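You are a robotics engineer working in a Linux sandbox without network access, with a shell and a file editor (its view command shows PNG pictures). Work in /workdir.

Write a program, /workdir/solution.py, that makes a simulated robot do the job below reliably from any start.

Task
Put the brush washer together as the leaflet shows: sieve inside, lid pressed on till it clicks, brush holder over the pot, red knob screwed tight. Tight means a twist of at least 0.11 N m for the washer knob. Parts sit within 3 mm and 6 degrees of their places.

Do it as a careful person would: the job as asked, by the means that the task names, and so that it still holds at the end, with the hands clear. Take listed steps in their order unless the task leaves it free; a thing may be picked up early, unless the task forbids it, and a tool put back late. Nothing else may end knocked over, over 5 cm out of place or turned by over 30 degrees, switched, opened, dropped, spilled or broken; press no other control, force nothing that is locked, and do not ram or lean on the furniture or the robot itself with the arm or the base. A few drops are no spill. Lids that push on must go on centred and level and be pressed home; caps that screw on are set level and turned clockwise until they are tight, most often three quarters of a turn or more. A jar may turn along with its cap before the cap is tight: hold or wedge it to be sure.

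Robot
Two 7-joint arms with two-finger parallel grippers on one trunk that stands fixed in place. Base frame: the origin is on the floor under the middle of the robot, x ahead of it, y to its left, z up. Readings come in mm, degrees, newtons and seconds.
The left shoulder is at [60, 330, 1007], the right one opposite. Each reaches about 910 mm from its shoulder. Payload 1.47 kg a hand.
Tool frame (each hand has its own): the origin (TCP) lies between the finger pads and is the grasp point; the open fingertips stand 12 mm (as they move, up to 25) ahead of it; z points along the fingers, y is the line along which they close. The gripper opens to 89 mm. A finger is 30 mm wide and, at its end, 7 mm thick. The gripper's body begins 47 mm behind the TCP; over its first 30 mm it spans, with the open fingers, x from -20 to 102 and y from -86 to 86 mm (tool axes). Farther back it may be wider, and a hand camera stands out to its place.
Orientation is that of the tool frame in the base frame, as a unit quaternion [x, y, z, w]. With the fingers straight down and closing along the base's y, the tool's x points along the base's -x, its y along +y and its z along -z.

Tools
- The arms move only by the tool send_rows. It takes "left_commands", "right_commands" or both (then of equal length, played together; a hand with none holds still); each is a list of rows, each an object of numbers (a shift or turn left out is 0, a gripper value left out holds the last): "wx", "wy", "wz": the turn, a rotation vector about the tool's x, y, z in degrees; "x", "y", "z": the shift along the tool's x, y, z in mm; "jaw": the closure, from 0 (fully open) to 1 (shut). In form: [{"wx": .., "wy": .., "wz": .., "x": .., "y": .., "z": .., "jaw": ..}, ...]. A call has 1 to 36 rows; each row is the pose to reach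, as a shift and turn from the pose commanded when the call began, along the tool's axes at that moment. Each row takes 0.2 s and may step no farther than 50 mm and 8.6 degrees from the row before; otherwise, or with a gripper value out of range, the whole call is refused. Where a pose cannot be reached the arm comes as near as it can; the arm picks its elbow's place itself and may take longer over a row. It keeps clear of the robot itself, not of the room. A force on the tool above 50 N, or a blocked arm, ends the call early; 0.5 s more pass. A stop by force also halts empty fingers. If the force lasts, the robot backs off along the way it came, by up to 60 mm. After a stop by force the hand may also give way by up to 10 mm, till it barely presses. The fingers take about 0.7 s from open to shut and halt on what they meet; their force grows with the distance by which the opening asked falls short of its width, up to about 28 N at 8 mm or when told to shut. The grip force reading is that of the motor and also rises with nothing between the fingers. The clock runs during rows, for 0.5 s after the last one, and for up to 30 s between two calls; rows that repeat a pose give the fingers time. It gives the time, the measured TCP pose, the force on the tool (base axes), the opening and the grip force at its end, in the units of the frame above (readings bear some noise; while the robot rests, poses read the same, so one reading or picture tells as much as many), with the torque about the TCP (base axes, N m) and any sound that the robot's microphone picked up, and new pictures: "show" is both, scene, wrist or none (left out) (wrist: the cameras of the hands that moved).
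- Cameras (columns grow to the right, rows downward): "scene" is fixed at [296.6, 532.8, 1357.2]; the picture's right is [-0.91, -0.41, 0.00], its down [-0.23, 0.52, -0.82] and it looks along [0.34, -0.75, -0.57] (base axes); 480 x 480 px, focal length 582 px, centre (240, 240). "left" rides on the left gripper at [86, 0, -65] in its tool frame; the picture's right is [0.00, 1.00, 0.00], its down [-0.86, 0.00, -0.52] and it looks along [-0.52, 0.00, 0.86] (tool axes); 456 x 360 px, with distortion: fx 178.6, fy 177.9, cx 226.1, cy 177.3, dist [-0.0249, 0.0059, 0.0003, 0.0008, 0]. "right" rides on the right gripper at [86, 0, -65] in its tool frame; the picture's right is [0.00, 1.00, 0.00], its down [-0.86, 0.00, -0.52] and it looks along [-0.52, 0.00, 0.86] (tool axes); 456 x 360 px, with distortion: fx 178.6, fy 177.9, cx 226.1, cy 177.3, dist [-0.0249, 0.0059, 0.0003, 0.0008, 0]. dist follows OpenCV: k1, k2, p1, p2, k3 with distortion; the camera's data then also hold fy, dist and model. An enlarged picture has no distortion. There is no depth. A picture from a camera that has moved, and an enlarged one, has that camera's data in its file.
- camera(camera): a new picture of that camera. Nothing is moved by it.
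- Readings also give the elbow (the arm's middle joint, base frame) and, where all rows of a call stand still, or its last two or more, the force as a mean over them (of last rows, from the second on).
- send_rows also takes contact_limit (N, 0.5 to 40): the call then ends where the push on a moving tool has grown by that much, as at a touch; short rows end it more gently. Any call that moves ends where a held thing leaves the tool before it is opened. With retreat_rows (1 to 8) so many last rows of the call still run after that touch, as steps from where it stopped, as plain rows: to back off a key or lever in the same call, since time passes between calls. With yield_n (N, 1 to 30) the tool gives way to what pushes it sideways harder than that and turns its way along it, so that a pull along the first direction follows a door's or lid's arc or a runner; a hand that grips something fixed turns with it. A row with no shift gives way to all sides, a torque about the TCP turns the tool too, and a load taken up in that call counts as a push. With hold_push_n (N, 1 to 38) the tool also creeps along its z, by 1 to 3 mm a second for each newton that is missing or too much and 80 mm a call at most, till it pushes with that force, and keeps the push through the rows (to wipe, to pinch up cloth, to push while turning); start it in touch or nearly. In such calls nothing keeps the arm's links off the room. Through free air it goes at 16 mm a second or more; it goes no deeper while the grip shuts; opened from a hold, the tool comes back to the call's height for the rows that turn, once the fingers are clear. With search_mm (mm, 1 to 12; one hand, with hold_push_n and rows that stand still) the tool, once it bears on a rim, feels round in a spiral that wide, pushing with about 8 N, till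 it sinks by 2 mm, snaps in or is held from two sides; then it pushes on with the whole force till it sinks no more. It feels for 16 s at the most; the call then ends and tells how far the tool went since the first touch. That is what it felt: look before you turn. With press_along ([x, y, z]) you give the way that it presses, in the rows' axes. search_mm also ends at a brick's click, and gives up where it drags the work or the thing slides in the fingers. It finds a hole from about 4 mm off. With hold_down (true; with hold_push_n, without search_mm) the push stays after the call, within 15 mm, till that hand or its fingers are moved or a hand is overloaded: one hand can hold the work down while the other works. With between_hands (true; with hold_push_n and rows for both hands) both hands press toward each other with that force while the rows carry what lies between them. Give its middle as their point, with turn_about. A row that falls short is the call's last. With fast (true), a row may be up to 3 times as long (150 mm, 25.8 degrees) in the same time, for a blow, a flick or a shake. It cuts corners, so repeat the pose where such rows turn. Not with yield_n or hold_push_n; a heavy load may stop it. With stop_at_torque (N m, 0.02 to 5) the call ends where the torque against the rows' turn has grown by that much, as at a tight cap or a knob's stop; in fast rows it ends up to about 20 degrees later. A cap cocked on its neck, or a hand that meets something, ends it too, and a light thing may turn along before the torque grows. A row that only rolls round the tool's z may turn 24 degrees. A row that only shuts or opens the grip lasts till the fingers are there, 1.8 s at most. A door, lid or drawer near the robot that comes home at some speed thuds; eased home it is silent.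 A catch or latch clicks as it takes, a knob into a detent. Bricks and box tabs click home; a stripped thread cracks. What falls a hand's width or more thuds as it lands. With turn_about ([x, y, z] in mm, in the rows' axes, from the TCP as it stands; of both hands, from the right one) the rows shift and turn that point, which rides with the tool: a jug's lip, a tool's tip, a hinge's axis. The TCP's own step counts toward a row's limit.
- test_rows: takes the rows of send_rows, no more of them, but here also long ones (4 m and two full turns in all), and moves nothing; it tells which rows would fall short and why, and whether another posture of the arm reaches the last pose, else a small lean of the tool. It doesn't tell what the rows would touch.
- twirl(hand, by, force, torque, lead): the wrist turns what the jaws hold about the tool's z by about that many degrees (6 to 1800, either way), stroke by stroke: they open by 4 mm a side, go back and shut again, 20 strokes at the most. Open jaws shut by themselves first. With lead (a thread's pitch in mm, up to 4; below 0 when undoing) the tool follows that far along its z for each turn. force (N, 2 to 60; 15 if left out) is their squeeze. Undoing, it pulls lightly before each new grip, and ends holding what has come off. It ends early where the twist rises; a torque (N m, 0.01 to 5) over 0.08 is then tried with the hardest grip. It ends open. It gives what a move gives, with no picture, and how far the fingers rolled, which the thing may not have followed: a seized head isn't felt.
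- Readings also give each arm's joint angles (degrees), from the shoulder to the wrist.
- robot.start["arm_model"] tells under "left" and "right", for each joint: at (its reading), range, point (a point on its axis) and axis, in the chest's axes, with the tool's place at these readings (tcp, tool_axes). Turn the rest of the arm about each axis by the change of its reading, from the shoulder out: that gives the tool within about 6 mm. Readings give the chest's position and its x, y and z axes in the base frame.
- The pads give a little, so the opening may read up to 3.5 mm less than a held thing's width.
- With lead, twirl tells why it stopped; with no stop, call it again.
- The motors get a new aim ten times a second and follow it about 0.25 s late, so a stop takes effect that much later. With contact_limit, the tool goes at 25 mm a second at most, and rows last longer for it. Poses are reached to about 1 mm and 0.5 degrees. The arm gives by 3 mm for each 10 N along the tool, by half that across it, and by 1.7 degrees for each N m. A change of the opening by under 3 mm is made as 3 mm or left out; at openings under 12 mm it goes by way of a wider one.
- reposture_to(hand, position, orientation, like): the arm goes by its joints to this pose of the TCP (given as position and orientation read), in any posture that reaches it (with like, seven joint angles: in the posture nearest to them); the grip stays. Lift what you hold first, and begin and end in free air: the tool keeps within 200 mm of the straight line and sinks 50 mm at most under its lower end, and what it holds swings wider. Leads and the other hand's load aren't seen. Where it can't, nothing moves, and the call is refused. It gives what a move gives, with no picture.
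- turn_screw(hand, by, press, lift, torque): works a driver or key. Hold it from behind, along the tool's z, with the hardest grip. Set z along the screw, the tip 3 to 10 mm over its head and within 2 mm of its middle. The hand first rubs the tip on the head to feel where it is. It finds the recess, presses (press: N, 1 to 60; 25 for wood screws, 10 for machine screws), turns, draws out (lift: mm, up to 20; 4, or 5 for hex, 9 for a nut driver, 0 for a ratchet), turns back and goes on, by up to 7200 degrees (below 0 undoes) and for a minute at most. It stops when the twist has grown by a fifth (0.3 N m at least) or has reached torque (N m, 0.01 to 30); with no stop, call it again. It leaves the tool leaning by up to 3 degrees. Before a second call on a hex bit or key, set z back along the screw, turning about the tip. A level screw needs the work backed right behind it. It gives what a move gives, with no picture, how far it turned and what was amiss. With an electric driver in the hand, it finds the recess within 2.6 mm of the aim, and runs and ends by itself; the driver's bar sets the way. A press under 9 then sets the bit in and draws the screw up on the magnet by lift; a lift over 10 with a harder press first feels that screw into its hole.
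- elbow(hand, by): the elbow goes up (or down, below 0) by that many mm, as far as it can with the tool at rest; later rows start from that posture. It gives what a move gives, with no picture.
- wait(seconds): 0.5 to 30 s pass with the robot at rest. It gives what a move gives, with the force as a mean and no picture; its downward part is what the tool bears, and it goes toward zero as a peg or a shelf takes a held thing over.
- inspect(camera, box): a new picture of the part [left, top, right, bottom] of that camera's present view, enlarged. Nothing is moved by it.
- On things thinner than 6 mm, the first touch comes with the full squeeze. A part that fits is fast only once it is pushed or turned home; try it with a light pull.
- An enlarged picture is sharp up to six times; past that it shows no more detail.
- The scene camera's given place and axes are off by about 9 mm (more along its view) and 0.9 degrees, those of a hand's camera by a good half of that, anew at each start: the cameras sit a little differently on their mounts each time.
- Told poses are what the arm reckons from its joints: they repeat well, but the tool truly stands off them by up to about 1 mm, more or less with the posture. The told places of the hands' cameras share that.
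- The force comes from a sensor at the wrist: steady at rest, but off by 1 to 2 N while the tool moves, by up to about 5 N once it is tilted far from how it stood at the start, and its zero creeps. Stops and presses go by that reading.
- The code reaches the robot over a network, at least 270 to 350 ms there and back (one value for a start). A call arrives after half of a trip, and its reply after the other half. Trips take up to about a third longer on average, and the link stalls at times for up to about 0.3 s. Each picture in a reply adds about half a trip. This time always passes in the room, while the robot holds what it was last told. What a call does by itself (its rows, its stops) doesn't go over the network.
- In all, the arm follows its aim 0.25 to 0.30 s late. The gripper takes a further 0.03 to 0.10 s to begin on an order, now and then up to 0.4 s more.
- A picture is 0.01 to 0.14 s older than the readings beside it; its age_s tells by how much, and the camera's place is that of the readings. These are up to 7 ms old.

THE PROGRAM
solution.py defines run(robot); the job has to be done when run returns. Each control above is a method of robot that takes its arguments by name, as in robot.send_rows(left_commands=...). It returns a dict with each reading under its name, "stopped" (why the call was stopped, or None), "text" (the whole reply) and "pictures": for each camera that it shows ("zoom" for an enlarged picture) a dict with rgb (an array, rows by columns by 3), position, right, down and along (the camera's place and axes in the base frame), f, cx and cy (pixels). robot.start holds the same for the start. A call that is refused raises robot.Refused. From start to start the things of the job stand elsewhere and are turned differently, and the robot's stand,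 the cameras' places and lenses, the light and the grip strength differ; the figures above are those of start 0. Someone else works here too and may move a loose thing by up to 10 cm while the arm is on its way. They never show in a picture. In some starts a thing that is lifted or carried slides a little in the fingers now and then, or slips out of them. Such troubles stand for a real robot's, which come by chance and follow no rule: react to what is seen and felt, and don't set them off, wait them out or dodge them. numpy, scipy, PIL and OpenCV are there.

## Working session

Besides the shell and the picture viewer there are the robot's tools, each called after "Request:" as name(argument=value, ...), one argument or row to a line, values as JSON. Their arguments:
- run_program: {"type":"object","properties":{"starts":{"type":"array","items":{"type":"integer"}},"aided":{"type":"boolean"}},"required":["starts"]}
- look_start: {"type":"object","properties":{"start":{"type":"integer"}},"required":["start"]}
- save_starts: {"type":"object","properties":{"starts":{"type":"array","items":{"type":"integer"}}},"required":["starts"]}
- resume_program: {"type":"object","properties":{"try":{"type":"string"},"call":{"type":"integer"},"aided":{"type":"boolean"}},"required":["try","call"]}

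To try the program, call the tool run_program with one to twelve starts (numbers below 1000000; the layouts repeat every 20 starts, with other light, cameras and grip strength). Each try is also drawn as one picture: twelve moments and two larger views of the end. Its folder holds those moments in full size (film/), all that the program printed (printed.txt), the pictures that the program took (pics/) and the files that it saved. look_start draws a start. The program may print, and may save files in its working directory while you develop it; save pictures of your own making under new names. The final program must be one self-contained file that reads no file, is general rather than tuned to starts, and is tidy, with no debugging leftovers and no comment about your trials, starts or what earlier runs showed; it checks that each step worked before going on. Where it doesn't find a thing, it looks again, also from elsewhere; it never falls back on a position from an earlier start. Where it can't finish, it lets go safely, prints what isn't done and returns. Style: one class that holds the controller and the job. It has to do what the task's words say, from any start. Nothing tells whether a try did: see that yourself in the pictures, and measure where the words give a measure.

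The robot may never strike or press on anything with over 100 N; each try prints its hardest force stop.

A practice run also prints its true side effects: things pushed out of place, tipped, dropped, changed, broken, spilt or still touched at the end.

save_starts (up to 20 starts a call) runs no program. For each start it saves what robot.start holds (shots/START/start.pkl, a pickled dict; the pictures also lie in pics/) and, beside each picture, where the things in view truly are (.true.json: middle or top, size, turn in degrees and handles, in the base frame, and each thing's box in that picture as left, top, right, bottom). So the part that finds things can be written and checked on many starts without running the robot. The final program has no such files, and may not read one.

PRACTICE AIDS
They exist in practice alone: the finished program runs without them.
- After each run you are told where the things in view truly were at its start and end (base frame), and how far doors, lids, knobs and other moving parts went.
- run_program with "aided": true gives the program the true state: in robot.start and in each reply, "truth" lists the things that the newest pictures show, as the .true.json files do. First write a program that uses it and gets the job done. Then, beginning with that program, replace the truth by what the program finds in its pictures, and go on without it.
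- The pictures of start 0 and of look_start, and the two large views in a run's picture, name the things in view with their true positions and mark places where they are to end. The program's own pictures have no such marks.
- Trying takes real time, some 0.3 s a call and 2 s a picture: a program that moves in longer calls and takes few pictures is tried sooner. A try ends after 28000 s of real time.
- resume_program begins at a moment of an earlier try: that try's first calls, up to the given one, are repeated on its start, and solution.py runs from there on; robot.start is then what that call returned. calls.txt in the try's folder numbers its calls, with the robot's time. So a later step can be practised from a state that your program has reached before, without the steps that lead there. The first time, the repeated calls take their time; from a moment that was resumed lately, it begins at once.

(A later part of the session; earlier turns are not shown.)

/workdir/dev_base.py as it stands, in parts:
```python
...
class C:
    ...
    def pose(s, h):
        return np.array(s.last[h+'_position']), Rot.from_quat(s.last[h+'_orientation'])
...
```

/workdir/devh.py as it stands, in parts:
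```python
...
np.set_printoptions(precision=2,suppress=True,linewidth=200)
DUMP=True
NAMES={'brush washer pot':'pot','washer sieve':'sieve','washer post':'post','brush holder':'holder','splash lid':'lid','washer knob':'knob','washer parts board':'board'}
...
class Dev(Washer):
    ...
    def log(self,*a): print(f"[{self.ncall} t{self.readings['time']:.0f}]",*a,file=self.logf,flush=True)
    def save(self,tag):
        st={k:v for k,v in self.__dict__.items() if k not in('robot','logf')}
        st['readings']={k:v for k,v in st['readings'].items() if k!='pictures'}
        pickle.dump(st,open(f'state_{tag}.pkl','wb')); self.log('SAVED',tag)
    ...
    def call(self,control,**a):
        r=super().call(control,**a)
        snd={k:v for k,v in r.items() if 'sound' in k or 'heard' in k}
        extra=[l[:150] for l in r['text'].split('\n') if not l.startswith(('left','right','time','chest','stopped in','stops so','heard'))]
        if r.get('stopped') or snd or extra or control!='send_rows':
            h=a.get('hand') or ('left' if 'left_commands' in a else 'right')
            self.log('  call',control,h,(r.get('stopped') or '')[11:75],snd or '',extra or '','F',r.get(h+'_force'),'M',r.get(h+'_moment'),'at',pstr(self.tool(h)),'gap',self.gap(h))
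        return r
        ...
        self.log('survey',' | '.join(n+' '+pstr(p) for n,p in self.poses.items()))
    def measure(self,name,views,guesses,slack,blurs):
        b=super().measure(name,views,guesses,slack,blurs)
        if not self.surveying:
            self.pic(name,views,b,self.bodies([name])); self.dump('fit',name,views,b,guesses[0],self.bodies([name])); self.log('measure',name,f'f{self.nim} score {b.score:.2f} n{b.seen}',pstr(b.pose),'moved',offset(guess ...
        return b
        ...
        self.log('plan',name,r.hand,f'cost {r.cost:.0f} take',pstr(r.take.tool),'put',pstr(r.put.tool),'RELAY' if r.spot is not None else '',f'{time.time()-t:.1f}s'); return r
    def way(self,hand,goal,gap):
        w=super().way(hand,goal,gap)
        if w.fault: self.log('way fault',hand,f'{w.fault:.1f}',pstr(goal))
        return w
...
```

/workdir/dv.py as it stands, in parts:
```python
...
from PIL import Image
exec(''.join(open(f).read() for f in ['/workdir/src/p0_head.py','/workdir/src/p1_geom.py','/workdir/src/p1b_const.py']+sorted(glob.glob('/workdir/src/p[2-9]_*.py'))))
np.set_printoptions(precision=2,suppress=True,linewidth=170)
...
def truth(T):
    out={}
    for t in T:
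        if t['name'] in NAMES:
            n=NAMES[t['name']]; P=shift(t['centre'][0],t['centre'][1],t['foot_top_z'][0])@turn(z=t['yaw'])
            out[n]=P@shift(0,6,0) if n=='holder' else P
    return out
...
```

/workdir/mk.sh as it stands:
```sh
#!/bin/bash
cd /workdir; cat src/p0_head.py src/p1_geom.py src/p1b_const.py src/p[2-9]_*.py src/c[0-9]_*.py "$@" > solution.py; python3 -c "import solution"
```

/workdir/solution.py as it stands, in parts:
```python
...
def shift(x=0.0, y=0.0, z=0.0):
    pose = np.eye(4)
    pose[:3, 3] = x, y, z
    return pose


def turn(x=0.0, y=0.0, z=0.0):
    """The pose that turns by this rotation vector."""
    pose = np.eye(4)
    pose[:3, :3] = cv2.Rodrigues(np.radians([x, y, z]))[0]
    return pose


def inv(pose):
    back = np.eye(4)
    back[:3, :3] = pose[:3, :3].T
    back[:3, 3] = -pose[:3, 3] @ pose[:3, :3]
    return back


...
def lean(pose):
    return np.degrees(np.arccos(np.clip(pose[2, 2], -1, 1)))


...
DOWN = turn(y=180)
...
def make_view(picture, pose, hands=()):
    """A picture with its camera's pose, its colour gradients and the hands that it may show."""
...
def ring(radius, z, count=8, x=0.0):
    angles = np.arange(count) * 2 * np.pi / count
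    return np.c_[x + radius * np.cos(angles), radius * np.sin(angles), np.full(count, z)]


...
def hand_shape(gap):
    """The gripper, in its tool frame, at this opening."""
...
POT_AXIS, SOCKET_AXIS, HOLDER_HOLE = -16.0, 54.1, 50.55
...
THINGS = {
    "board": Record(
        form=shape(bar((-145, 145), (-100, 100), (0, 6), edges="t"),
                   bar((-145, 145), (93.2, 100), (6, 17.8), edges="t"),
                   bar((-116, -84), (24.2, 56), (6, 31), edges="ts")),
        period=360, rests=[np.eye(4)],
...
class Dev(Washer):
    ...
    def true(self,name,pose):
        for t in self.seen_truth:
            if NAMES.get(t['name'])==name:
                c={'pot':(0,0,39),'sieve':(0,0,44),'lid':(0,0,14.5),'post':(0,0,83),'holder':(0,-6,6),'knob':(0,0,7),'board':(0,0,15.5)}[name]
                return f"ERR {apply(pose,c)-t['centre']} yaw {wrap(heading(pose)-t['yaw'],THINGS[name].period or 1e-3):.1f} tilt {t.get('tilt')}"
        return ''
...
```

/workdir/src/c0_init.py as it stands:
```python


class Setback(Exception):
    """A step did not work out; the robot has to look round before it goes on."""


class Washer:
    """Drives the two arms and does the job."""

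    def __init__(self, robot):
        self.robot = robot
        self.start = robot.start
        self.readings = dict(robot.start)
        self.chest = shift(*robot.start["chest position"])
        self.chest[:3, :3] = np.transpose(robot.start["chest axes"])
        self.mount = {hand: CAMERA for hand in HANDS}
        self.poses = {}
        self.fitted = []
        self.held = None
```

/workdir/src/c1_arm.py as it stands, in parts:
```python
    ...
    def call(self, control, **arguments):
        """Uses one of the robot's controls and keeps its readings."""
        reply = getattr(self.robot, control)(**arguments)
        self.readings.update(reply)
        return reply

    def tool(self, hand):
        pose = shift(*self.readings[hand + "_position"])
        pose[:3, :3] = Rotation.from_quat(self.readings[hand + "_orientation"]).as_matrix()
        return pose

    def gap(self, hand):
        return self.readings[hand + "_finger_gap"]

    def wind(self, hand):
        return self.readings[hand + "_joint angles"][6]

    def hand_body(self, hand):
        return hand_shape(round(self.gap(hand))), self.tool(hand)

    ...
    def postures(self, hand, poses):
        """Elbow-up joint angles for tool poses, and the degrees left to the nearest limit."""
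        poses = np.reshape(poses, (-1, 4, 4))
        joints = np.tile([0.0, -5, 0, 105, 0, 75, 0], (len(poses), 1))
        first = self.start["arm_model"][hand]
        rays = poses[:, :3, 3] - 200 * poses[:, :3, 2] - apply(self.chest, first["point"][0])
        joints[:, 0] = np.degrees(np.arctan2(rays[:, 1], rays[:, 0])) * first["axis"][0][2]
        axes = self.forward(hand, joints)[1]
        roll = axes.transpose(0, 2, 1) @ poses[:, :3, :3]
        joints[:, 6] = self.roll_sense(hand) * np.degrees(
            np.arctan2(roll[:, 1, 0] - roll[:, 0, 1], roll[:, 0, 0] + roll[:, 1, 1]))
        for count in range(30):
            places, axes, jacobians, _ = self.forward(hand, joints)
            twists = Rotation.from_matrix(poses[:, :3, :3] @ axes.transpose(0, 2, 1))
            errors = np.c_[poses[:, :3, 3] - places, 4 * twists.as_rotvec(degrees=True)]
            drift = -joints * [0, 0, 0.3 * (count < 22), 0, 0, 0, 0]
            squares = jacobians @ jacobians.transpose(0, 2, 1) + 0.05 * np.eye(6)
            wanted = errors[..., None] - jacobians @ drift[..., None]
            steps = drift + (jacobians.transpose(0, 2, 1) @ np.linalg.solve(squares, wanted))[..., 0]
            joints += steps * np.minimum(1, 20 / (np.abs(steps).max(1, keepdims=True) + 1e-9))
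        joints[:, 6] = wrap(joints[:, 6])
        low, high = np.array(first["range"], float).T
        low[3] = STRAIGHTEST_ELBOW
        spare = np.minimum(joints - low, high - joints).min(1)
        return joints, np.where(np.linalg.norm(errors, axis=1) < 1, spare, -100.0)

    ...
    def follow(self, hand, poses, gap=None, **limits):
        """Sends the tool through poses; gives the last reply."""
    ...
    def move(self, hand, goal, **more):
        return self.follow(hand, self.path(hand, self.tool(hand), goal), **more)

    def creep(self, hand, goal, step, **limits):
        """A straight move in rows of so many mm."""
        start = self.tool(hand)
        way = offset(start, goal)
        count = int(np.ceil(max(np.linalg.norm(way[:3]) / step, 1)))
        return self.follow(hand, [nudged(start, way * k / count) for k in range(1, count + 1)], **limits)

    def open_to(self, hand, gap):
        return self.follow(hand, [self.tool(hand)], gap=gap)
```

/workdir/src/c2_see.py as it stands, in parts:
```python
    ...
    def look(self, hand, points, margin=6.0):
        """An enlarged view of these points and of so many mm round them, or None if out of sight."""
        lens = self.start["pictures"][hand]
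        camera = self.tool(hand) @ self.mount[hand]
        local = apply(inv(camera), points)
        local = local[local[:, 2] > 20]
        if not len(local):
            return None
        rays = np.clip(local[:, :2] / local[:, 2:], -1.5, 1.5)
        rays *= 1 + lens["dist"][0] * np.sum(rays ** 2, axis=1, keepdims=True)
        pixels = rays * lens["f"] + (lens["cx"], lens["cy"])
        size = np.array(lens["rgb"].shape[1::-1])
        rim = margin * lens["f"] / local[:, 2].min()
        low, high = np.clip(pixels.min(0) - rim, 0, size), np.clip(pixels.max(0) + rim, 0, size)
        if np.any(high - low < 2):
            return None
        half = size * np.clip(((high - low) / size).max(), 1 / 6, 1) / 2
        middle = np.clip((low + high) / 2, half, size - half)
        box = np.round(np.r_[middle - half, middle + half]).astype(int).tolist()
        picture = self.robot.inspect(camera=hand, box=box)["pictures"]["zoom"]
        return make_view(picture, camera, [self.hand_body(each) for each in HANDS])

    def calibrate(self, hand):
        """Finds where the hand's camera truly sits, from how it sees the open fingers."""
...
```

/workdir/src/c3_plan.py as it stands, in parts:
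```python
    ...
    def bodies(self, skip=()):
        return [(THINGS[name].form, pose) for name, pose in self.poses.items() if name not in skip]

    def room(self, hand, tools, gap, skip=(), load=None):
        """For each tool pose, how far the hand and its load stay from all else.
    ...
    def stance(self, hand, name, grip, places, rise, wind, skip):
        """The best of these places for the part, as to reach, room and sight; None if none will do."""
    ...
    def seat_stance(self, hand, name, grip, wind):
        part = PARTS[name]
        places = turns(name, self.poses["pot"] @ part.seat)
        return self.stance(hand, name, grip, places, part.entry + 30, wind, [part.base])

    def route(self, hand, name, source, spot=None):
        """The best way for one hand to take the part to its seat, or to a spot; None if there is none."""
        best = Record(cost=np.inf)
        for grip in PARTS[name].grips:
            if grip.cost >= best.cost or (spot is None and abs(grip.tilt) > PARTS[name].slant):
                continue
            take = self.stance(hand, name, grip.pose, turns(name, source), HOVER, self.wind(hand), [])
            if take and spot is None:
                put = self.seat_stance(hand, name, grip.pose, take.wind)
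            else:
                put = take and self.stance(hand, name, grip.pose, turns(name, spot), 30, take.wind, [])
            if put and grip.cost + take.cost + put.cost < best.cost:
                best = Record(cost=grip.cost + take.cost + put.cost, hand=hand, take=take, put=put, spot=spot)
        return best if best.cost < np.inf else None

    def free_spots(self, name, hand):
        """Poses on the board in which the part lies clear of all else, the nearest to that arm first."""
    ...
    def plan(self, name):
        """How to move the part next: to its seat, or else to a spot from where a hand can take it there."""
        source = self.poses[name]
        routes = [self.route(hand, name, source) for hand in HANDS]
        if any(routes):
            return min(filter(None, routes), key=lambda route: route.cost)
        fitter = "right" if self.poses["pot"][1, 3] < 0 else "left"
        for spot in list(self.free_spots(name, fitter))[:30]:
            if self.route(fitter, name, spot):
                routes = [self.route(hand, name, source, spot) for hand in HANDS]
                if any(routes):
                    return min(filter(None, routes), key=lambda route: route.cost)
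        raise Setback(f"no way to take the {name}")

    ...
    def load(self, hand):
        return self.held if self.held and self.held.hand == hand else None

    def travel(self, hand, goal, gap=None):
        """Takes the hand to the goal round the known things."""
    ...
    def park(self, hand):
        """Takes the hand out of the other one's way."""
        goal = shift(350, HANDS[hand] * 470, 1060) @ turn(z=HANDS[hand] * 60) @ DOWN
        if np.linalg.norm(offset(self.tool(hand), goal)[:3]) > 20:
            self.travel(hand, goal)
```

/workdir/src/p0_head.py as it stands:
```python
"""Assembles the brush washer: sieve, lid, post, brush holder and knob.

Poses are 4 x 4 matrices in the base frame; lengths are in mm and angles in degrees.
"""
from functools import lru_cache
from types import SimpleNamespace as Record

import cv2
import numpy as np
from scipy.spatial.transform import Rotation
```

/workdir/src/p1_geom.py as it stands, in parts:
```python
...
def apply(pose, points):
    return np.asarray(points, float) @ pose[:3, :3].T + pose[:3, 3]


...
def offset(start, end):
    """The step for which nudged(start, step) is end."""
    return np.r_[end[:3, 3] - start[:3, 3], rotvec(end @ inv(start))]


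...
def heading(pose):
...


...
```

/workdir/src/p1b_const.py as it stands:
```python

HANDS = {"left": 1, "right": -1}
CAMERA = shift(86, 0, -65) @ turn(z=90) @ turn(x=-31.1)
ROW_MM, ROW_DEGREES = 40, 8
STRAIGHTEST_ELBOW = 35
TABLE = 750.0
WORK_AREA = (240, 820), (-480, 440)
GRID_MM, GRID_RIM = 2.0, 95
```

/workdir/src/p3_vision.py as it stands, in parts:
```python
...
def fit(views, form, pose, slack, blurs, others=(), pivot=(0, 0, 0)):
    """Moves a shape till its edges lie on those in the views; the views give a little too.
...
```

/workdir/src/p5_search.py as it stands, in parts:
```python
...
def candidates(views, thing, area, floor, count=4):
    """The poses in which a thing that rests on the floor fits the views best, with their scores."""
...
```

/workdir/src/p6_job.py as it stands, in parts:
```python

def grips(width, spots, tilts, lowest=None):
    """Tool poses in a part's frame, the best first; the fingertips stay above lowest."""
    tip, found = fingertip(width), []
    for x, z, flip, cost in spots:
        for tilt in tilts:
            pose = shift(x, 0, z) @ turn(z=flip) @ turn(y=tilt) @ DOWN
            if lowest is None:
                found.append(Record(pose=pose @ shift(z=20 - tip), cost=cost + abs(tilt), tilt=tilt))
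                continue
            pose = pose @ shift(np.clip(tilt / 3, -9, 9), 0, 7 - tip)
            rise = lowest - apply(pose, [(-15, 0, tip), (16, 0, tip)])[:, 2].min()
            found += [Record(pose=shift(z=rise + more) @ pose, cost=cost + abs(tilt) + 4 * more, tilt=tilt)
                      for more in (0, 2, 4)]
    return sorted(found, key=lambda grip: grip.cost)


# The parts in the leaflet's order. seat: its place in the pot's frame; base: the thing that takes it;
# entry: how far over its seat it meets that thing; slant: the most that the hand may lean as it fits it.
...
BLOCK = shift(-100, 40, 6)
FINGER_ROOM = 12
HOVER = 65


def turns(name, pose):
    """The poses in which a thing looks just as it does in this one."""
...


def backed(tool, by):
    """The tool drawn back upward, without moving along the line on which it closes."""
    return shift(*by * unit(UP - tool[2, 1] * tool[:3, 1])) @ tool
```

```bash
cd /workdir && cp -r src src_old && python3 - <<'EOF'
import re
def sub(f,a,b,n=1):
    s=open(f).read(); assert a in s,(f,a); open(f,'w').write(s.replace(a,b,n))
sub('src/p1b_const.py','STRAIGHTEST_ELBOW = 35','STRAIGHTEST_ELBOW, WIDEST_ROLL = 35, 155')
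sub('src/c0_init.py','        self.held = None\n','        self.held = None\n        self.sounds = []\n        self.tight = False\n')
sub('src/c1_arm.py','''        self.readings.update(reply)
''','''        self.readings.update(reply)
        if reply.get("heard"):
            self.sounds.append(reply["heard"])
''')
sub('src/c1_arm.py','low[3] = STRAIGHTEST_ELBOW','low[3], low[6], high[6] = STRAIGHTEST_ELBOW, -WIDEST_ROLL, WIDEST_ROLL')
sub('src/c1_arm.py','''    def open_to(self, hand, gap):
        return self.follow(hand, [self.tool(hand)], gap=gap)
''','''    def open_to(self, hand, gap):
        return self.follow(hand, [self.tool(hand)], gap=gap)

    def press(self, hand, force, seconds, **more):
        """Pushes straight down with this force."""
        return self.follow(hand, [self.tool(hand)] * round(seconds / 0.2), hold_push_n=force,
                           press_along=(-self.tool(hand)[2, :3]).tolist(), **more)
''')
sub('src/c2_see.py','''        return make_view(picture, camera, [self.hand_body(each) for each in HANDS])''',
'''        loads = [(THINGS[self.held.name].form, self.load_pose())] if self.held else []
        return make_view(picture, camera, [*map(self.hand_body, HANDS), *loads])''')
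s=open('src/p6_job.py').read()
i=s.index('# The parts in'); j=s.index('BLOCK = ')
s=s[:i]+'''POT_RIM, POST_TOP = ring(45, 78, x=POT_AXIS), np.vstack([ring(9, 125), ring(9, 166)])

# The parts in the leaflet's order. seat: its place in the pot's frame; base: the thing that takes it;
# mouth and foot: where the base and the part meet; entry: how far over its seat they meet;
# home: under which height over its seat it is in; width: across the grip.
PARTS = {
    "sieve": Record(seat=shift(POT_AXIS, 0, 9.2), base="pot", mouth=POT_RIM, foot=ring(41, 8),
                    entry=69, home=5, width=13.5,
                    grips=grips(13.5, [(0, 79, 0, 0)], 30)),
    "lid": Record(seat=shift(POT_AXIS, 0, 67.5), base="pot", mouth=POT_RIM, foot=ring(49, 0),
                  entry=10.5, home=5, width=52,
                  grips=grips(52, [(0, 20, 0, 0)], 20, lowest=13.6)),
    "post": Record(seat=shift(SOCKET_AXIS, 0, 8), base="pot", mouth=ring(16, 48, x=SOCKET_AXIS), foot=ring(9, 0),
                   entry=40, home=5, width=12,
                   grips=grips(12, [(0, 123, 0, 0)], 40)),
    "holder": Record(seat=shift(SOCKET_AXIS - HOLDER_HOLE, 0, 148), base="post", mouth=POST_TOP,
                     foot=ring(11, 0, x=HOLDER_HOLE), entry=26, home=5, width=18,
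                     grips=grips(18, [(30, 6, 180, 0), (30, 6, 0, 0), (45, 6, 180, 6), (45, 6, 0, 6)],
                                 20, lowest=1.5)),
    "knob": Record(seat=shift(SOCKET_AXIS, 0, 160), base="post", mouth=POST_TOP, foot=ring(13, 0),
                   entry=14, home=10, width=26,
                   grips=grips(26, [(0, 7, 0, 0)], 30, lowest=2.4)),
}
'''+s[j:]
s=s.replace('def grips(width, spots, tilts, lowest=None):','def grips(width, spots, slant, lowest=None):').replace('for tilt in tilts:','for tilt in range(-slant, slant + 1, 10):')
s=s.replace('HOVER = 65\n','HOVER = 65\nTIGHT = 0.17\n')
open('src/p6_job.py','w').write(s)
sub('src/c3_plan.py','''            if grip.cost >= best.cost or (spot is None and abs(grip.tilt) > PARTS[name].slant):
                continue
''','''            if grip.cost >= best.cost:
                break
''')
EOF
cat > t_plan.py <<'EOF'
import pickle,sys,time,json,glob
exec(open('/workdir/solution.py').read())
import dv
class R: pass
def poses_of(s):
    T={}
    for f in glob.glob(f'shots/{s}/pics/*.true.json'):
        for t in json.load(open(f))['things']: T[t['name']]=t
    P=dv.truth(T.values()); P.pop('leaflet',None)
    if 'board' not in P: P['board']=P['post']@inv(BLOCK)
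    return P
for s in map(int,sys.argv[1:]) if sys.argv[1:] else range(20):
    r=R(); r.start=pickle.load(open(f'shots/{s}/start.pkl','rb')); w=Washer(r); w.poses=poses_of(s); line=f'{s:2d}'; t=time.time()
    def parked(h):
        return hand_shape(89), shift(350, HANDS[h] * 470, 1060) @ turn(z=HANDS[h] * 60) @ DOWN
    w.hand_body=parked
    for n in PARTS:
        line+=f' | {n[:2]}'
        try:
            while True:
                q=w.plan(n); line+=f' {q.hand[0]}{q.cost:.0f}/t{180-lean(q.take.tool):.0f}'
                w.poses[n]=q.put.place
                if q.spot is None: break
                line+=' RELAY'
        except Setback as e: line+=' FAIL'; w.poses[n]=w.poses['pot']@PARTS[n].seat
        w.fitted.append(n)
    print(line,f'{time.time()-t:.0f}s',flush=True)
EOF
./mk.sh && python3 t_plan.py
```

```text
 0 | si r14/t10 | li r4/t0 | po r38/t30 | ho r11/t0 | kn r20/t0 4s
 1 | si r4/t0 | li r4/t0 | po r8/t0 | ho l21/t10 | kn l42/t20 4s
 2 | si r2/t0 | li r2/t0 | po r2/t0 | ho r17/t0 | kn r2/t0 1s
 3 | si r7/t0 | li r7/t0 | po r7/t0 | ho r7/t0 | kn r15/t0 3s
 4 | si r10/t0 | li r2/t0 | po r32/t30 | ho r20/t0 | kn r25/t20 4s
 5 | si r1/t0 | li r1/t0 | po r16/t10 | ho r11/t0 | kn r1/t0 3s
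 6 | si r4/t0 | li r3/t0 | po r26/t10 | ho FAIL | kn r3/t0 52s
 7 | si r4/t0 | li r4/t0 | po r10/t0 | ho r13/t0 | kn r5/t0 3s
 8 | si r11/t10 | li r2/t0 | po l3/t0 | ho FAIL | kn r2/t0 54s
 9 | si r2/t0 | li r2/t0 | po l9/t0 | ho FAIL | kn l9/t0 42s
10 | si l10/t0 | li l4/t0 | po l25/t20 | ho r17/t0 | kn r36/t30 4s
11 | si r13/t10 | li r2/t0 | po l4/t0 | ho r15/t0 | kn r2/t0 1s
12 | si r3/t0 | li r3/t0 | po r25/t20 | ho r4/t0 | kn r3/t0 2s
13 | si r17/t10 | li r6/t0 | po l27/t10 | ho r8/t0 | kn r6/t0 3s
14 | si r1/t0 | li r1/t0 | po l9/t0 | ho r17/t0 | kn r30/t20 3s
15 | si r17/t10 | li r6/t0 | po r40/t30 | ho r20/t0 | kn r57/t30 4s
16 | si r5/t0 | li r5/t0 | po l6/t0 | ho r5/t0 | kn l13/t0 1s
17 | si r31/t20 | li r1/t0 | po l24/t10 | ho FAIL | kn r18/t10 39s
18 | si l7/t0 | li l3/t0 | po l24/t20 | ho r17/t0 | kn r42/t20 3s
19 | si l1/t0 | li l0/t0 | po l3/t0 | ho r38/t10 | kn l1/t0 2s
```

```bash
cd /workdir && cat > t_dbg.py <<'EOF'
import sys; A=sys.argv[1:]; sys.argv=sys.argv[:1]+['0']; src=open('t_plan.py').read(); exec(src[:src.index('for s in map')])
np.set_printoptions(precision=1,suppress=True,linewidth=200)
for s in map(int,A):
    r=R(); r.start=pickle.load(open(f'shots/{s}/start.pkl','rb')); w=Washer(r); w.poses=poses_of(s)
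    w.hand_body=lambda h:(hand_shape(89), shift(350, HANDS[h] * 470, 1060) @ turn(z=HANDS[h] * 60) @ DOWN)
    for n in 'sieve','lid','post': w.poses[n]=w.poses['pot']@PARTS[n].seat
    H=w.poses['holder']; print(s,'holder in board',(inv(w.poses['board'])@H)[:3,3],heading(inv(w.poses['board'])@H),'knob',(inv(H)@w.poses['knob'])[:3,3],'pot yaw',heading(w.poses['pot']),'holder yaw',heading(H))
    for g in PARTS['holder'].grips[:8]:
        for h in 'right','left':
            T=H@g.pose; j,sp=w.postures(h,[T,shift(z=65)@T]); S=w.poses['pot']@PARTS['holder'].seat@g.pose; j2,sp2=w.postures(h,[S,shift(z=56)@S])
            print('  ',h,g.pose[:3,3],round(heading(g.pose)),g.tilt,'spare',sp,j[0,6].round(),'put',sp2,j2[0,6].round(),'room',[w.room(h,[T],gap,['holder'])[0].round(1) for gap in (18,42)],w.room(h,[backed(T,b) for b in (8,28,48)],42,['holder']),'put room',[w.room(h,[S],gap,['holder','post'])[0].round(1) for gap in (18,42)])
EOF
python3 t_dbg.py 6 8 | cut -c1-220 | grep -v left
```

```text
6 holder in board [-140.8  -82.4    0. ] -22.000000000000007 knob [139.5 190.6   6. ] pot yaw -167.0 holder yaw -112.0
   right [30.  -0.  26.8] 0 0 spare [-5.2 -5.2] 160.0 put [-21.4 -21.4] 176.0 room [np.float64(-1.5), np.float64(-2.9)] [ 4.9 24.9 30. ] put room [np.float64(30.0), np.float64(30.0)]
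   right [30.   0.  26.8] 180 0 spare [51.8 49.9] -20.0 put [63.5 69.4] -4.0 room [np.float64(-1.5), np.float64(-2.9)] [ 4.9 24.9 30. ] put room [np.float64(30.0), np.float64(30.0)]
   right [45.  -0.  26.8] 0 0 spare [-4.8 -4.8] 160.0 put [-21.3 -21.3] 176.0 room [np.float64(-1.5), np.float64(-2.9)] [ 4.9 24.9 30. ] put room [np.float64(30.0), np.float64(30.0)]
   right [45.   0.  26.8] 180 0 spare [56.4 54.5] -20.0 put [60.2 66.1] -4.0 room [np.float64(-1.5), np.float64(-2.9)] [ 4.9 24.9 30. ] put room [np.float64(30.0), np.float64(30.0)]
   right [30.  -0.  28.8] 0 0 spare [-5.2 -5.2] 160.0 put [-21.4 -21.4] 176.0 room [np.float64(-2.5), np.float64(-1.1)] [ 6.9 26.9 30. ] put room [np.float64(30.0), np.float64(30.0)]
   right [30.   0.  28.8] 180 0 spare [51.8 49.8] -20.0 put [63.7 69.7] -4.0 room [np.float64(-2.5), np.float64(-1.1)] [ 6.9 26.9 30. ] put room [np.float64(30.0), np.float64(30.0)]
   right [29.9  0.  29.2] 0 -10 spare [ 0.2 -0.7] 155.0 put [-20.5 -20.7] 176.0 room [np.float64(-2.5), np.float64(-2.9)] [ 4.9 24.9 30. ] put room [np.float64(30.0), np.float64(30.0)]
   right [30.1 -0.  29. ] 0 10 spare [-7.9 -7.5] 163.0 put [-21.9 -21.8] 177.0 room [np.float64(-2.5), np.float64(-2.9)] [ 4.9 24.9 30. ] put room [np.float64(30.0), np.float64(30.0)]
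8 holder in board [-43.4 -99.1  -1. ] 11.000000000000004 knob [131.8 135.1   7. ] pot yaw -179.0 holder yaw -85.0
   right [30.  -0.  26.8] 0 0 spare [17.6 17.6] 137.0 put [-7.2 -7.2] -162.0 room [np.float64(-0.5), np.float64(-1.9)] [ 3.9 23.9 30. ] put room [np.float64(30.0), np.float64(30.0)]
   right [30.   0.  26.8] 180 0 spare [53.  51.1] -43.0 put [55.8 61.8] 18.0 room [np.float64(-0.5), np.float64(-1.9)] [ 3.9 23.9 30. ] put room [np.float64(30.0), np.float64(30.0)]
   right [45.  -0.  26.8] 0 0 spare [18.6 18.6] 136.0 put [-6.6 -6.6] -162.0 room [np.float64(-1.8), np.float64(-1.9)] [ 3.9 23.9 30. ] put room [np.float64(30.0), np.float64(30.0)]
   right [45.   0.  26.8] 180 0 spare [56.6 54.7] -44.0 put [52.8 58.9] 18.0 room [np.float64(-1.8), np.float64(-1.9)] [ 3.9 23.9 30. ] put room [np.float64(30.0), np.float64(30.0)]
   right [30.  -0.  28.8] 0 0 spare [17.6 17.6] 137.0 put [-7.2 -7.2] -162.0 room [np.float64(-2.5), np.float64(-2.1)] [ 5.9 25.9 30. ] put room [np.float64(30.0), np.float64(30.0)]
   right [30.   0.  28.8] 180 0 spare [53. 51.] -43.0 put [56. 62.] 18.0 room [np.float64(-2.5), np.float64(-2.1)] [ 5.9 25.9 30. ] put room [np.float64(30.0), np.float64(30.0)]
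   right [29.9  0.  29.2] 0 -10 spare [27.7 26. ] 127.0 put [-2.8 -3.6] -158.0 room [np.float64(-2.5), np.float64(-2.7)] [ 3.9 23.9 30. ] put room [np.float64(30.0), np.float64(30.0)]
   right [30.1 -0.  29. ] 0 10 spare [11.8 12.7] 143.0 put [-9.9 -9.5] -165.0 room [np.float64(-2.5), np.float64(-2.7)] [ 3.9 23.9 30. ] put room [np.float64(30.0), np.float64(30.0)]
```

```bash
cd /workdir && python3 - <<'EOF'
import json,glob,numpy as np
for s in range(20):
    T={}
    for f in glob.glob(f'shots/{s}/pics/*.true.json'):
        for t in json.load(open(f))['things']: T[t['name']]=t
    print(s,[(n.split()[1][:2],T[n]['foot_top_z'],T[n]['tilt']) for n in('washer sieve','splash lid','washer post','brush holder','washer knob') if T[n]['tilt']>1 or T[n]['foot_top_z'][0]<755.5])
print(T['washer sieve'],T['brush holder'],T['washer knob'],T['washer post'],sep='\n')
from PIL import Image
W=Image.new('RGB',(1200,600))
for k,s in enumerate((6,8,9,17,19,10,2,4)):
    f=f'shots/{s}/pics/000_scene'; t=[t for t in json.load(open(f+'.true.json'))['things'] if t['name']=='brush holder'][0]
    b=t['box']; c=((b[0]+b[2])//2,(b[1]+b[3])//2)
    W.paste(Image.open(f+'.png').crop((c[0]-75,c[1]-75,c[0]+75,c[1]+75)).resize((300,300),Image.BICUBIC),(k%4*300,k//4*300))
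W.save('v/a.png')
EOF
```

```text
0 []
1 [('kn', [747.0, 773.0], 28)]
2 []
3 []
4 []
5 []
6 [('li', [748.0, 790.0], 6), ('ho', [750.0, 775.0], 6)]
7 []
8 [('ho', [749.0, 773.0], 12)]
9 [('ho', [749.0, 772.0], 12)]
10 []
11 []
12 [('li', [748.0, 792.0], 7)]
13 []
14 []
15 []
16 []
17 [('ho', [750.0, 773.0], 16)]
18 []
19 [('ho', [749.0, 772.0], 7)]
{'name': 'washer sieve', 'centre': [471.0, 128.0, 800.0], 'size': [81.0, 81.0, 88.0], 'yaw': -89.0, 'tilt': 0, 'foot_top_z': [756.0, 844.0], 'box': [223, 136, 257, 172]}
{'name': 'brush holder', 'centre': [388.0, 273.0, 760.0], 'size': [123.0, 30.0, 12.0], 'yaw': 149.0, 'tilt': 7, 'foot_top_z': [749.0, 772.0], 'box': [285, 86, 333, 142]}
{'name': 'washer knob', 'centre': [376.0, 166.0, 763.0], 'size': [26.0, 26.0, 14.0], 'yaw': -71.0, 'tilt': 0, 'foot_top_z': [756.0, 770.0], 'box': [253, 104, 267, 119]}
{'name': 'washer post', 'centre': [471.0, 216.0, 839.0], 'size': [12.0, 12.0, 166.0], 'yaw': -89.0, 'tilt': 0, 'foot_top_z': [756.0, 922.0], 'box': [276, 153, 304, 194]}
```

View /workdir/v/a.png

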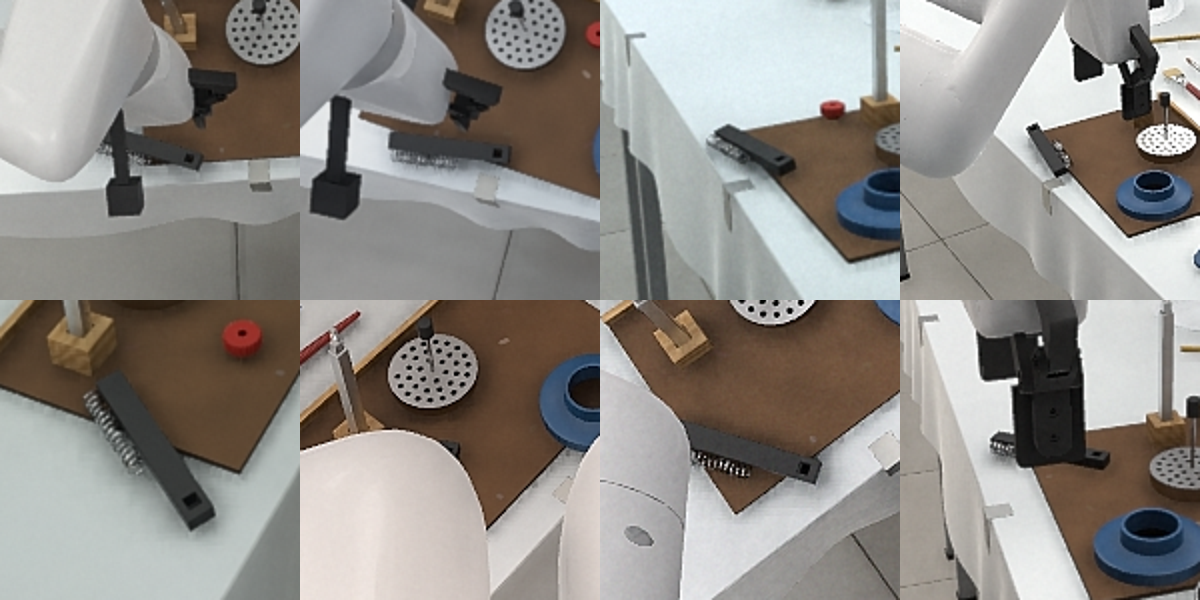

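```bash
cd /workdir && python3 - <<'EOF'
def sub(f,a,b,n=1):
    s=open(f).read(); assert a in s,(f,a); open(f,'w').write(s.replace(a,b,n))
sub('src/p6_job.py','def backed(','''def unrolled(pose):
    """A bar's pose once upright fingers have shut on its sides."""
    middle, pitch = apply(pose, (0, 0, 6)), -np.degrees(np.arcsin(pose[2, 0]))
    return shift(*middle) @ turn(z=heading(pose)) @ turn(y=pitch) @ shift(z=-6)


def levelled(pose, height):
    return shift(*pose[:2, 3], height) @ turn(z=heading(pose))


def backed(''')
sub('src/p6_job.py','for more in (0, 2, 4)]','for more in (0, 1.5, 3, 4.5)]')
sub('src/p6_job.py',', tilt=tilt))','))'); sub('src/p6_job.py',', tilt=tilt)',')')
sub('src/c3_plan.py','''        source = self.poses[name]
        routes''','''        source = unrolled(self.poses[name]) if name == "holder" else self.poses[name]
        routes''')
EOF
cat > src/c4_find.py <<'EOF'
    # ---- finding things ----

    def measure(self, name, views, guesses, slack, blurs, pivot=(0, 0, 0)):
        """The thing fitted to the views from the best of these guesses."""
        others = self.bodies([name])
        trials = [fit(views, THINGS[name].form, guess, slack, blurs, others, pivot) for guess in guesses]
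        return max(trials, key=lambda trial: trial.score)

    def recognise(self, name, views):
        """Searches the whole table for a thing; gives the fit that is most like it."""
        flat = name in ("board", "pot")
        best = Record(score=0, rank=0)
        for likeness, pose in candidates(views, THINGS[name], WORK_AREA, TABLE + (0 if flat else 5), 3):
            guesses = [pose, pose @ turn(z=180)] if name in ("board", "holder") else [pose]
            trial = self.measure(name, views, guesses, [5, 5, 0.6, 0.1, 0.1, 4] if flat else [5, 5, 4, 3, 3, 4],
                                 (4, 3, 2, 1.5, 1))
            trial.rank = likeness * trial.score
            best = max(best, trial, key=lambda trial: trial.rank)
        return best if best.rank > 0.2 else None

    def lookout(self, hand, turn_number=0):
        side = HANDS[hand]
        x, y = [(450, 200), (400, 260), (500, 150)][turn_number % 3]
        return shift(x, side * y - 20, 1080) @ turn(z=side * 5) @ DOWN

    def survey(self, turn_number=0):
        """Looks at the table with both hands and notes where things are."""
        for hand in sorted(HANDS, key=lambda hand: HANDS[hand] * self.tool(hand)[1, 3]):
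            self.travel(hand, self.lookout(hand, turn_number))
            if self.mount[hand] is CAMERA and not self.load(hand):
                self.calibrate(hand)
        views = [self.look(hand, [(x, y, TABLE) for x in (290, 770) for y in span], 0)
                 for hand in HANDS for span in ((-430, 20), (-60, 390))]
        for view in views:
            view.slack = 0.7, 0.25
        for name in "board", "pot", "post", "sieve", "lid", "holder", "knob":
            if name in self.fitted or (self.held and self.held.name == name):
                continue
            found = self.find_post(views) if name == "post" else self.recognise(name, views)
            if found:
                self.note(name, found.pose if name in PARTS else levelled(found.pose, TABLE))
            elif name in PARTS:
                self.poses.pop(name, None)

    def find_post(self, views):
        guesses = [self.poses["post"]] if "post" in self.poses else []
        if "board" in self.poses:
            guesses.append(self.poses["board"] @ BLOCK)
        found = guesses and self.measure("post", views, guesses, [3, 3, 1, 1, 1, 3], (3, 2, 1.5, 1))
        return found if found and found.score > 0.45 else None

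    def note(self, name, pose):
        """Notes a thing's pose; what is fitted to the pot goes with it."""
        if name == "pot":
            for part in self.fitted:
                self.poses[part] = pose @ inv(self.poses["pot"]) @ self.poses[part]
        self.poses[name] = pose

    def two_views(self, hand, station, points, margin, gap=None):
        """Views of the points, and of the load's foot, from beside the station and then from it."""
        asides = [shift(z=rise) @ shift(*station[:3, :2] @ step) @ station for rise in (10, 50)
                  for step in ((-60, 25), (-60, -25), (-20, 60), (-20, -60), (45, 45), (45, -45))]
        spare = self.postures(hand, asides)[1]
        room = self.room(hand, asides, gap or self.gap(hand), load=self.load(hand))
        aside = asides[np.argmax(np.minimum(spare, 4) + np.minimum(room, 15))]
        views = []
        for pose in aside, station:
            self.travel(hand, pose, gap)
            foot = apply(self.load_pose(), PARTS[self.held.name].foot) if self.held else points
            views.append(self.look(hand, np.vstack([points, foot]), margin))
        return [view for view in views if view]

    def floor(self, pose):
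        """The height of the board or the table under a pose."""
        return TABLE + 6 * np.all(np.abs(apply(inv(self.poses["board"]), pose[:3, 3])[:2]) < (145, 100))

    def examine(self, name, route):
        """Looks closely at a loose part from over it, and notes its pose."""
        form, pose = THINGS[name].form, self.poses[name]
        views = self.two_views(route.hand, backed(route.take.tool, HOVER), apply(pose, form.cloud), 12,
                               PARTS[name].width + 2 * FINGER_ROOM)
        guesses = [pose]
        if name in ("holder", "knob"):
            tilt, resting = 25 if name == "knob" else 12, levelled(pose, TABLE + 5)
            guesses += [resting @ turn(*apply(turn(z=yaw), (tilt, 0, 0)))
                        for yaw in range(0, 360, 60 if name == "knob" else 180)]
        found = self.measure(name, views, guesses, [8, 8, 5, 8, 8, 6], COARSE_TO_FINE)
        give = 0.7 if name == "post" else 0.15
        flat = self.measure(name, views, [levelled(found.pose, self.floor(found.pose))],
                            [3, 3, 0.3, give, give, 3], COARSE_TO_FINE[1:])
        if flat.score > found.score - 0.05:
            found = flat
        if found.score < 0.5:
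            raise Setback(f"the {name} is not where it was")
        self.poses[name] = found.pose

    def locate_pot(self, views):
        found = self.measure("pot", views, [self.poses["pot"]], [5, 5, 0.3, 0.1, 0.1, 3], COARSE_TO_FINE)
        if found.score < 0.45:
            raise Setback("the pot is not where it was")
        self.note("pot", levelled(found.pose, TABLE))
        return found.pose

    def locate_post(self, views):
        """Measures the post's top; the post stands loosely in its socket."""
        found = self.measure("post", views, [self.seat("post")], [3, 3, 0.3, 0.7, 0.7, 1.5], COARSE_TO_FINE)
        if found.score < 0.45:
            raise Setback("the post is not where it was")
        self.note("post", found.pose)
        return found.pose

    def check_load(self, views):
        """Measures how the part lies in the fingers now."""
        load = self.held
        hand_form = self.hand_body(load.hand)[0]
        riding = [Record(**{**vars(view), "pose": self.mount[load.hand], "hands": [(hand_form, np.eye(4))],
                            "slack": (0.01, 0.01)}) for view in views]
        body = fit(riding, THINGS[load.name].form, load.pose, [0.4, 0.4, 2, 0.5, 2.5, 0.5, 0.04],
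                   (2, 1.2, 0.7, 0.4, 0.3), pivot=apply(inv(load.pose), (0, 0, 12)))
        if body.score < 0.4:
            raise Setback(f"the {load.name} has shifted in the fingers")
        load.pose = body.pose
        return riding, body

    def check_assembly(self, hand, name):
        """Looks at the pot and a part on it; gives how far its foot is off its seat, and its turn."""
        seat, foot = self.seat(name), PARTS[name].foot.mean(0)
        points = np.vstack([apply(seat, THINGS[name].form.cloud), apply(self.poses["pot"], THINGS["pot"].form.cloud)])
        views = self.two_views(hand, self.tool(hand), points, 8)
        self.locate_pot(views)
        found = self.measure(name, views, [self.seat(name), self.poses[name]], [2, 2, 4, 4, 4, 3], COARSE_TO_FINE, foot)
        if found.score < 0.4:
            raise Setback(f"the {name} is not on the pot")
        self.poses[name] = found.pose
        return apply(found.pose, foot) - apply(self.seat(name), foot), lean(found.pose)

EOF
cat > src/c5_job.py <<'EOF'
    # ---- handling ----

    def load_pose(self):
        return self.tool(self.held.hand) @ self.held.pose

    def tool_for(self, place, rise=0.0):
        """The tool pose that holds the load so far over this place."""
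        return shift(z=rise) @ place @ inv(self.held.pose)

    def look_at_load(self):
        return self.look(self.held.hand, apply(self.load_pose(), THINGS[self.held.name].form.cloud), 8)

    def reach_round(self, hand, name, tool):
        """Brings the open fingers down round a part."""
        self.travel(hand, backed(tool, HOVER - 5), PARTS[name].width + 2 * FINGER_ROOM)
        for by in 12, 0:
            if self.creep(hand, backed(tool, by), 4, contact_limit=6)["stopped"]:
                raise Setback(f"something is in the way of the {name}")

    def fetch(self, name):
        """Picks the part up; gives the route that it is to go."""
        route = self.plan(name)
        for _ in range(3):
            self.park("left" if route.hand == "right" else "right")
            self.examine(name, route)
            route, looked = self.plan(name), route
            if route.hand == looked.hand:
                break
        hand, tool, part = route.hand, route.take.tool, PARTS[name]
        self.reach_round(hand, name, tool)
        self.open_to(hand, 0)
        if not -4.5 < self.gap(hand) - part.width < 2:
            self.open_to(hand, part.width + 2 * FINGER_ROOM)
            raise Setback(f"the fingers missed the {name}")
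        centring = shift(y=-(inv(self.tool(hand)) @ tool)[1, 3])
        self.held = Record(name=name, hand=hand, pose=centring @ inv(self.tool(hand)) @ route.take.place)
        del self.poses[name]
        self.lift(hand, 42 if name == "post" else 25)
        return route

    def lift(self, hand, by):
        reply = self.move(hand, shift(z=by) @ self.tool(hand))
        if reply["stopped"]:
            raise Setback(f"the {hand} arm was stopped: {reply['stopped']}")

    def release(self):
        load = self.held
        self.poses[load.name], self.held = self.load_pose(), None
        self.open_to(load.hand, PARTS[load.name].width + 2 * FINGER_ROOM)
        self.draw_back(load.hand)

    def draw_back(self, hand):
        goal = backed(self.tool(hand), HOVER)
        if self.move(hand, goal)["stopped"]:
            self.move(hand, goal)

    def set_down(self, place):
        """Stands the load on the board."""
        hand = self.held.hand
        self.travel(hand, self.tool_for(place, 25))
        self.check_load([self.look_at_load()])
        self.move(hand, self.tool_for(place, 7))
        self.creep(hand, self.tool_for(place, -6), 0.7, contact_limit=4)
        self.release()

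    # ---- the job ----

    def seat(self, name):
        return self.poses["pot"] @ PARTS[name].seat

    def line_up(self, spin):
        """Holds the load over its base and looks at both; gives its place, turned by spin from the seat."""
        name, hand = self.held.name, self.held.hand
        part, on_pot = PARTS[name], PARTS[name].base == "pot"
        station = self.tool_for(self.seat(name) @ spin, part.entry + 25)
        views = self.two_views(hand, station, apply(self.poses["pot"] if on_pot else self.seat("post"), part.mouth), 14)
        self.check_load([self.look_at_load(), *views])
        if on_pot:
            return self.locate_pot(views) @ part.seat @ spin
        top = apply(self.locate_post(views), (0, 0, 160)) - apply(self.seat("post"), (0, 0, 160))
        return shift(*top) @ self.seat(name) @ spin

    def height_over(self, place):
        foot = PARTS[self.held.name].foot.mean(0)
        return apply(self.load_pose(), foot)[2] - apply(place, foot)[2]

    def lower(self, place, height, step):
        """Lowers the load straight down to this height over its place; tells whether it touched."""
        goal = shift(z=height - self.height_over(place)) @ self.tool(self.held.hand)
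        return bool(self.creep(self.held.hand, goal, step, contact_limit=4)["stopped"])

    def insert(self, place):
        """Lowers the load onto its place, feeling round where it catches; tells whether it went home."""
        hand, part = self.held.hand, PARTS[self.held.name]
        self.creep(hand, self.tool_for(place, part.entry + 5), 6, contact_limit=8)
        touched = self.creep(hand, self.tool_for(place, -7), 1.2, contact_limit=4)["stopped"]
        for _ in range(2):
            if touched and self.height_over(place) > part.home:
                self.press(hand, 8, 0.4, search_mm=3.5)
        return bool(touched) and self.height_over(place) <= part.home

    def snap_lid(self, hand, sounds):
        """Presses the lid till it clicks; sounds is how many had been heard before."""
        for force in 14, 24, 38:
            self.press(hand, force, 3)
            if "snap" in " ".join(self.sounds[sounds:]):
                self.press(hand, 1, 2)
                return
        self.press(hand, 1, 2)
        raise Setback("the lid did not click")

    def install(self, name):
        """Takes a part from where it lies to its seat, and checks it there."""
        for _ in range(4):
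            route = self.onward() if self.held else self.fetch(name)
            if route.spot is None:
                break
            self.set_down(route.put.place)
        else:
            raise Setback(f"the {name} can't be brought to the pot")
        hand, part, sounds = route.hand, PARTS[name], len(self.sounds)
        spin = inv(self.seat(name)) @ route.put.place
        for _ in range(4):
            place = self.line_up(spin)
            if self.insert(place):
                break
            self.lift(hand, part.entry + 15 - self.height_over(place))
        else:
            raise Setback(f"the {name} won't go in")
        if name == "lid":
            self.snap_lid(hand, sounds)
        self.release()
        miss, tilt = self.check_assembly(hand, name)
        if np.linalg.norm(miss[:2]) > 6 or not -5 < miss[2] < part.home + 1 or tilt > 12:
            raise Setback(f"the {name} does not sit right")
        self.fitted.append(name)

    def tighten(self):
        """Runs the knob down its thread and tightens it."""
        grip = PARTS["knob"].grips[0].pose
        axis = apply(self.poses["post"], (0, 0, 160))
        place = shift(*axis[:2], self.seat("knob")[2, 3] + 3)
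        stances = {hand: self.stance(hand, "knob", grip, turns("knob", place), HOVER, 0, ["post"]) for hand in HANDS}
        if not any(stances.values()):
            raise Setback("no way to reach the knob")
        hand = min(filter(stances.get, HANDS), key=lambda hand: stances[hand].cost + 0.01 * offset(self.tool(hand), place)[1] ** 2)
        self.park("left" if hand == "right" else "right")
        tool = stances[hand].tool
        views = self.two_views(hand, backed(tool, HOVER - 20), apply(self.seat("post"), POST_TOP), 16,
                               PARTS["knob"].width + 2 * FINGER_ROOM)
        found = self.measure("knob", views, [self.poses["knob"]], [3, 3, 2, 1, 1, 1], COARSE_TO_FINE)
        if found.score < 0.4:
            raise Setback("the knob is not where it was")
        tool[:2, 3] = apply(found.pose, (0, 0, 7))[:2]
        self.reach_round(hand, "knob", tool)
        for by, torque, rounds in (720, 0.07, 5), (60, TIGHT, 6):
            for _ in range(rounds):
                reply = self.call("twirl", hand=hand, by=by, force=20, torque=torque, lead=1.0)
                self.move(hand, shift(*tool[:3, 3]) @ turn(z=heading(self.tool(hand)) + 180) @ DOWN)
                if reply["stopped"]:
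                    break
        self.open_to(hand, PARTS["knob"].width + 2 * FINGER_ROOM)
        self.draw_back(hand)
        if "twist" not in (reply["stopped"] or ""):
            raise Setback("the knob did not come tight")
        miss, _ = self.check_assembly(hand, "knob")
        if miss[2] > 3:
            raise Setback("the knob is not down")
        self.tight = True

    def withdraw(self):
        """After a setback: sees whether the load is still there, and raises the hands."""
        for hand in HANDS:
            load = self.load(hand)
            if load:
                self.call("wait", seconds=0.5)
                if self.gap(hand) < PARTS[load.name].width - 5:
                    self.held = None
            if self.tool(hand)[2, 3] < 1000:
                self.draw_back(hand)

    def do_job(self):
        for turn_number in range(12):
            try:
                self.survey(turn_number)
                for name in PARTS:
                    if name not in self.fitted:
                        self.install(name)
                self.tighten()
                break
            except Setback as setback:
                print(f"Looking again: {setback}.")
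                self.withdraw()
        for hand in HANDS:
            self.park(hand)
EOF
python3 - <<'EOF'
def sub(f,a,b,n=1):
    s=open(f).read(); assert a in s,(f,a); open(f,'w').write(s.replace(a,b,n))
sub('/workdir/src/p1b_const.py','TABLE =','COARSE_TO_FINE = 4, 3, 2, 1.2, 0.7, 0.4, 0.3\nTABLE =')
sub('/workdir/src/c3_plan.py','''        source = unrolled''','''        if not {name, "board", "pot"} <= set(self.poses):
            raise Setback(f"the {name}, the board or the pot is not to be seen")
        source = unrolled''')
sub('/workdir/src/c3_plan.py','''    def way(''','''    def onward(self):
        """Where the load can go as it is held: to its seat, or else to a spot on the board."""
        hand, name, grip = self.held.hand, self.held.name, inv(self.held.pose)
        put = self.seat_stance(hand, name, grip, self.wind(hand))
        if put:
            return Record(hand=hand, put=put, spot=None)
        for spot in self.free_spots(name, hand):
            put = self.stance(hand, name, grip, turns(name, spot), 30, self.wind(hand), [])
            if put:
                return Record(hand=hand, put=put, spot=spot)
        raise Setback(f"no place for the {name}")

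    def way(''')
s=open('/workdir/devh.py').read()
s=s.replace('''    def measure(self,name,views,guesses,slack,blurs):
        b=super().measure(name,views,guesses,slack,blurs)''','''    def measure(self,name,views,guesses,slack,blurs,*a):
        b=super().measure(name,views,guesses,slack,blurs,*a)''').replace('DUMP=True','DUMP=False')
s=s.replace("    def way(","""    def insert(self,place):
        ok=super().insert(place); e=offset(place,self.load_pose()); self.log('INSERT',self.held.name,ok,f'h {self.height_over(place):.1f}',e); return ok
    def check_assembly(self,hand,name):
        r=super().check_assembly(hand,name); self.log('ASSEMBLY',name,r[0],f'{r[1]:.1f}'); return r
    def install(self,name):
        self.save('before_'+name); super().install(name)
    def tighten(self):
        self.save('before_tighten'); super().tighten()
    def withdraw(self):
        import sys
        self.log('SETBACK',sys.exc_info()[1],'joints',self.readings['right_joint angles'],self.readings['left_joint angles']); super().withdraw()
    def way(""")
s=s.replace("""        if r.get('stopped') or snd or extra or control!='send_rows':""","""        if 'hold_push_n' in a: extra.append(f"push {a['hold_push_n']}")
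        extra=[l.replace('tool went since the first touch','went') for l in extra if not l.startswith('stopped')]
        if r.get('stopped') or snd or extra or control!='send_rows':""").replace("(r.get('stopped') or '')[11:75]","(r.get('stopped') or '').split('): ')[-1][:44]").replace("'gap',self.gap(h))","'gap',self.gap(h),*(['h %.1f'%(apply(self.load_pose(),PARTS[self.held.name].foot.mean(0))-apply(self.seat(self.held.name),PARTS[self.held.name].foot.mean(0)))[2]] if self.held else []))")
s=s.replace("'F',r.get(h+'_force'),'M',r.get(h+'_moment'),","'F',r.get(h+'_force'),")
open('/workdir/devh.py','w').write(s)
EOF
cat > e5.py <<'EOF'
RESUME=None
def run(robot):
    w=Dev(robot)
    try: w.do_job()
    except Exception: traceback.print_exc(); w.log('CRASH',traceback.format_exc())
    w.log('END',w.fitted,w.tight)
EOF
./mk.sh && python3 t_plan.py 0 1 6 8 9 17 19; ./mk.sh devh.py e5.py
```

```text
 0 | si r14/t10 | li r4/t0 | po r38/t30 | ho r11/t0 | kn r20/t0 5s
 1 | si r4/t0 | li r4/t0 | po r8/t0 | ho l21/t10 | kn r34/t10 4s
 6 | si r4/t0 | li r3/t0 | po r26/t10 | ho FAIL | kn r3/t0 61s
 8 | si r11/t10 | li r2/t0 | po l3/t0 | ho FAIL | kn r2/t0 69s
 9 | si r2/t0 | li r2/t0 | po l9/t0 | ho FAIL | kn l9/t0 55s
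17 | si r31/t20 | li r1/t0 | po l24/t10 | ho FAIL | kn r18/t10 52s
19 | si l1/t0 | li l0/t0 | po l3/t0 | ho r37/t0 | kn l1/t0 3s
```

```bash
cd /workdir && sed -i "s/P=shift(t\['centre'\]\[0\],t\['centre'\]\[1\],t\['foot_top_z'\]\[0\])/P=shift(t['centre'][0],t['centre'][1],round(t['centre'][2]-t['size'][2]\/2))/" dv.py && ./mk.sh && timeout 200 python3 t_plan.py 6 8 9 17 19; ./mk.sh devh.py e5.py
```

```text
 6 | si r4/t0 | li r3/t0 | po r26/t10 | ho r14/t0 | kn r3/t0 4s
 8 | si r11/t10 | li r2/t0 | po l3/t0 | ho r15/t0 | kn r2/t0 1s
 9 | si r2/t0 | li r2/t0 | po l9/t0 | ho r17/t0 | kn l9/t0 2s
17 | si r31/t20 | li r1/t0 | po l24/t10 | ho r25/t20 | kn r18/t10 4s
19 | si l1/t0 | li l0/t0 | po l3/t0 | ho r19/t0 | kn l1/t0 2s
```

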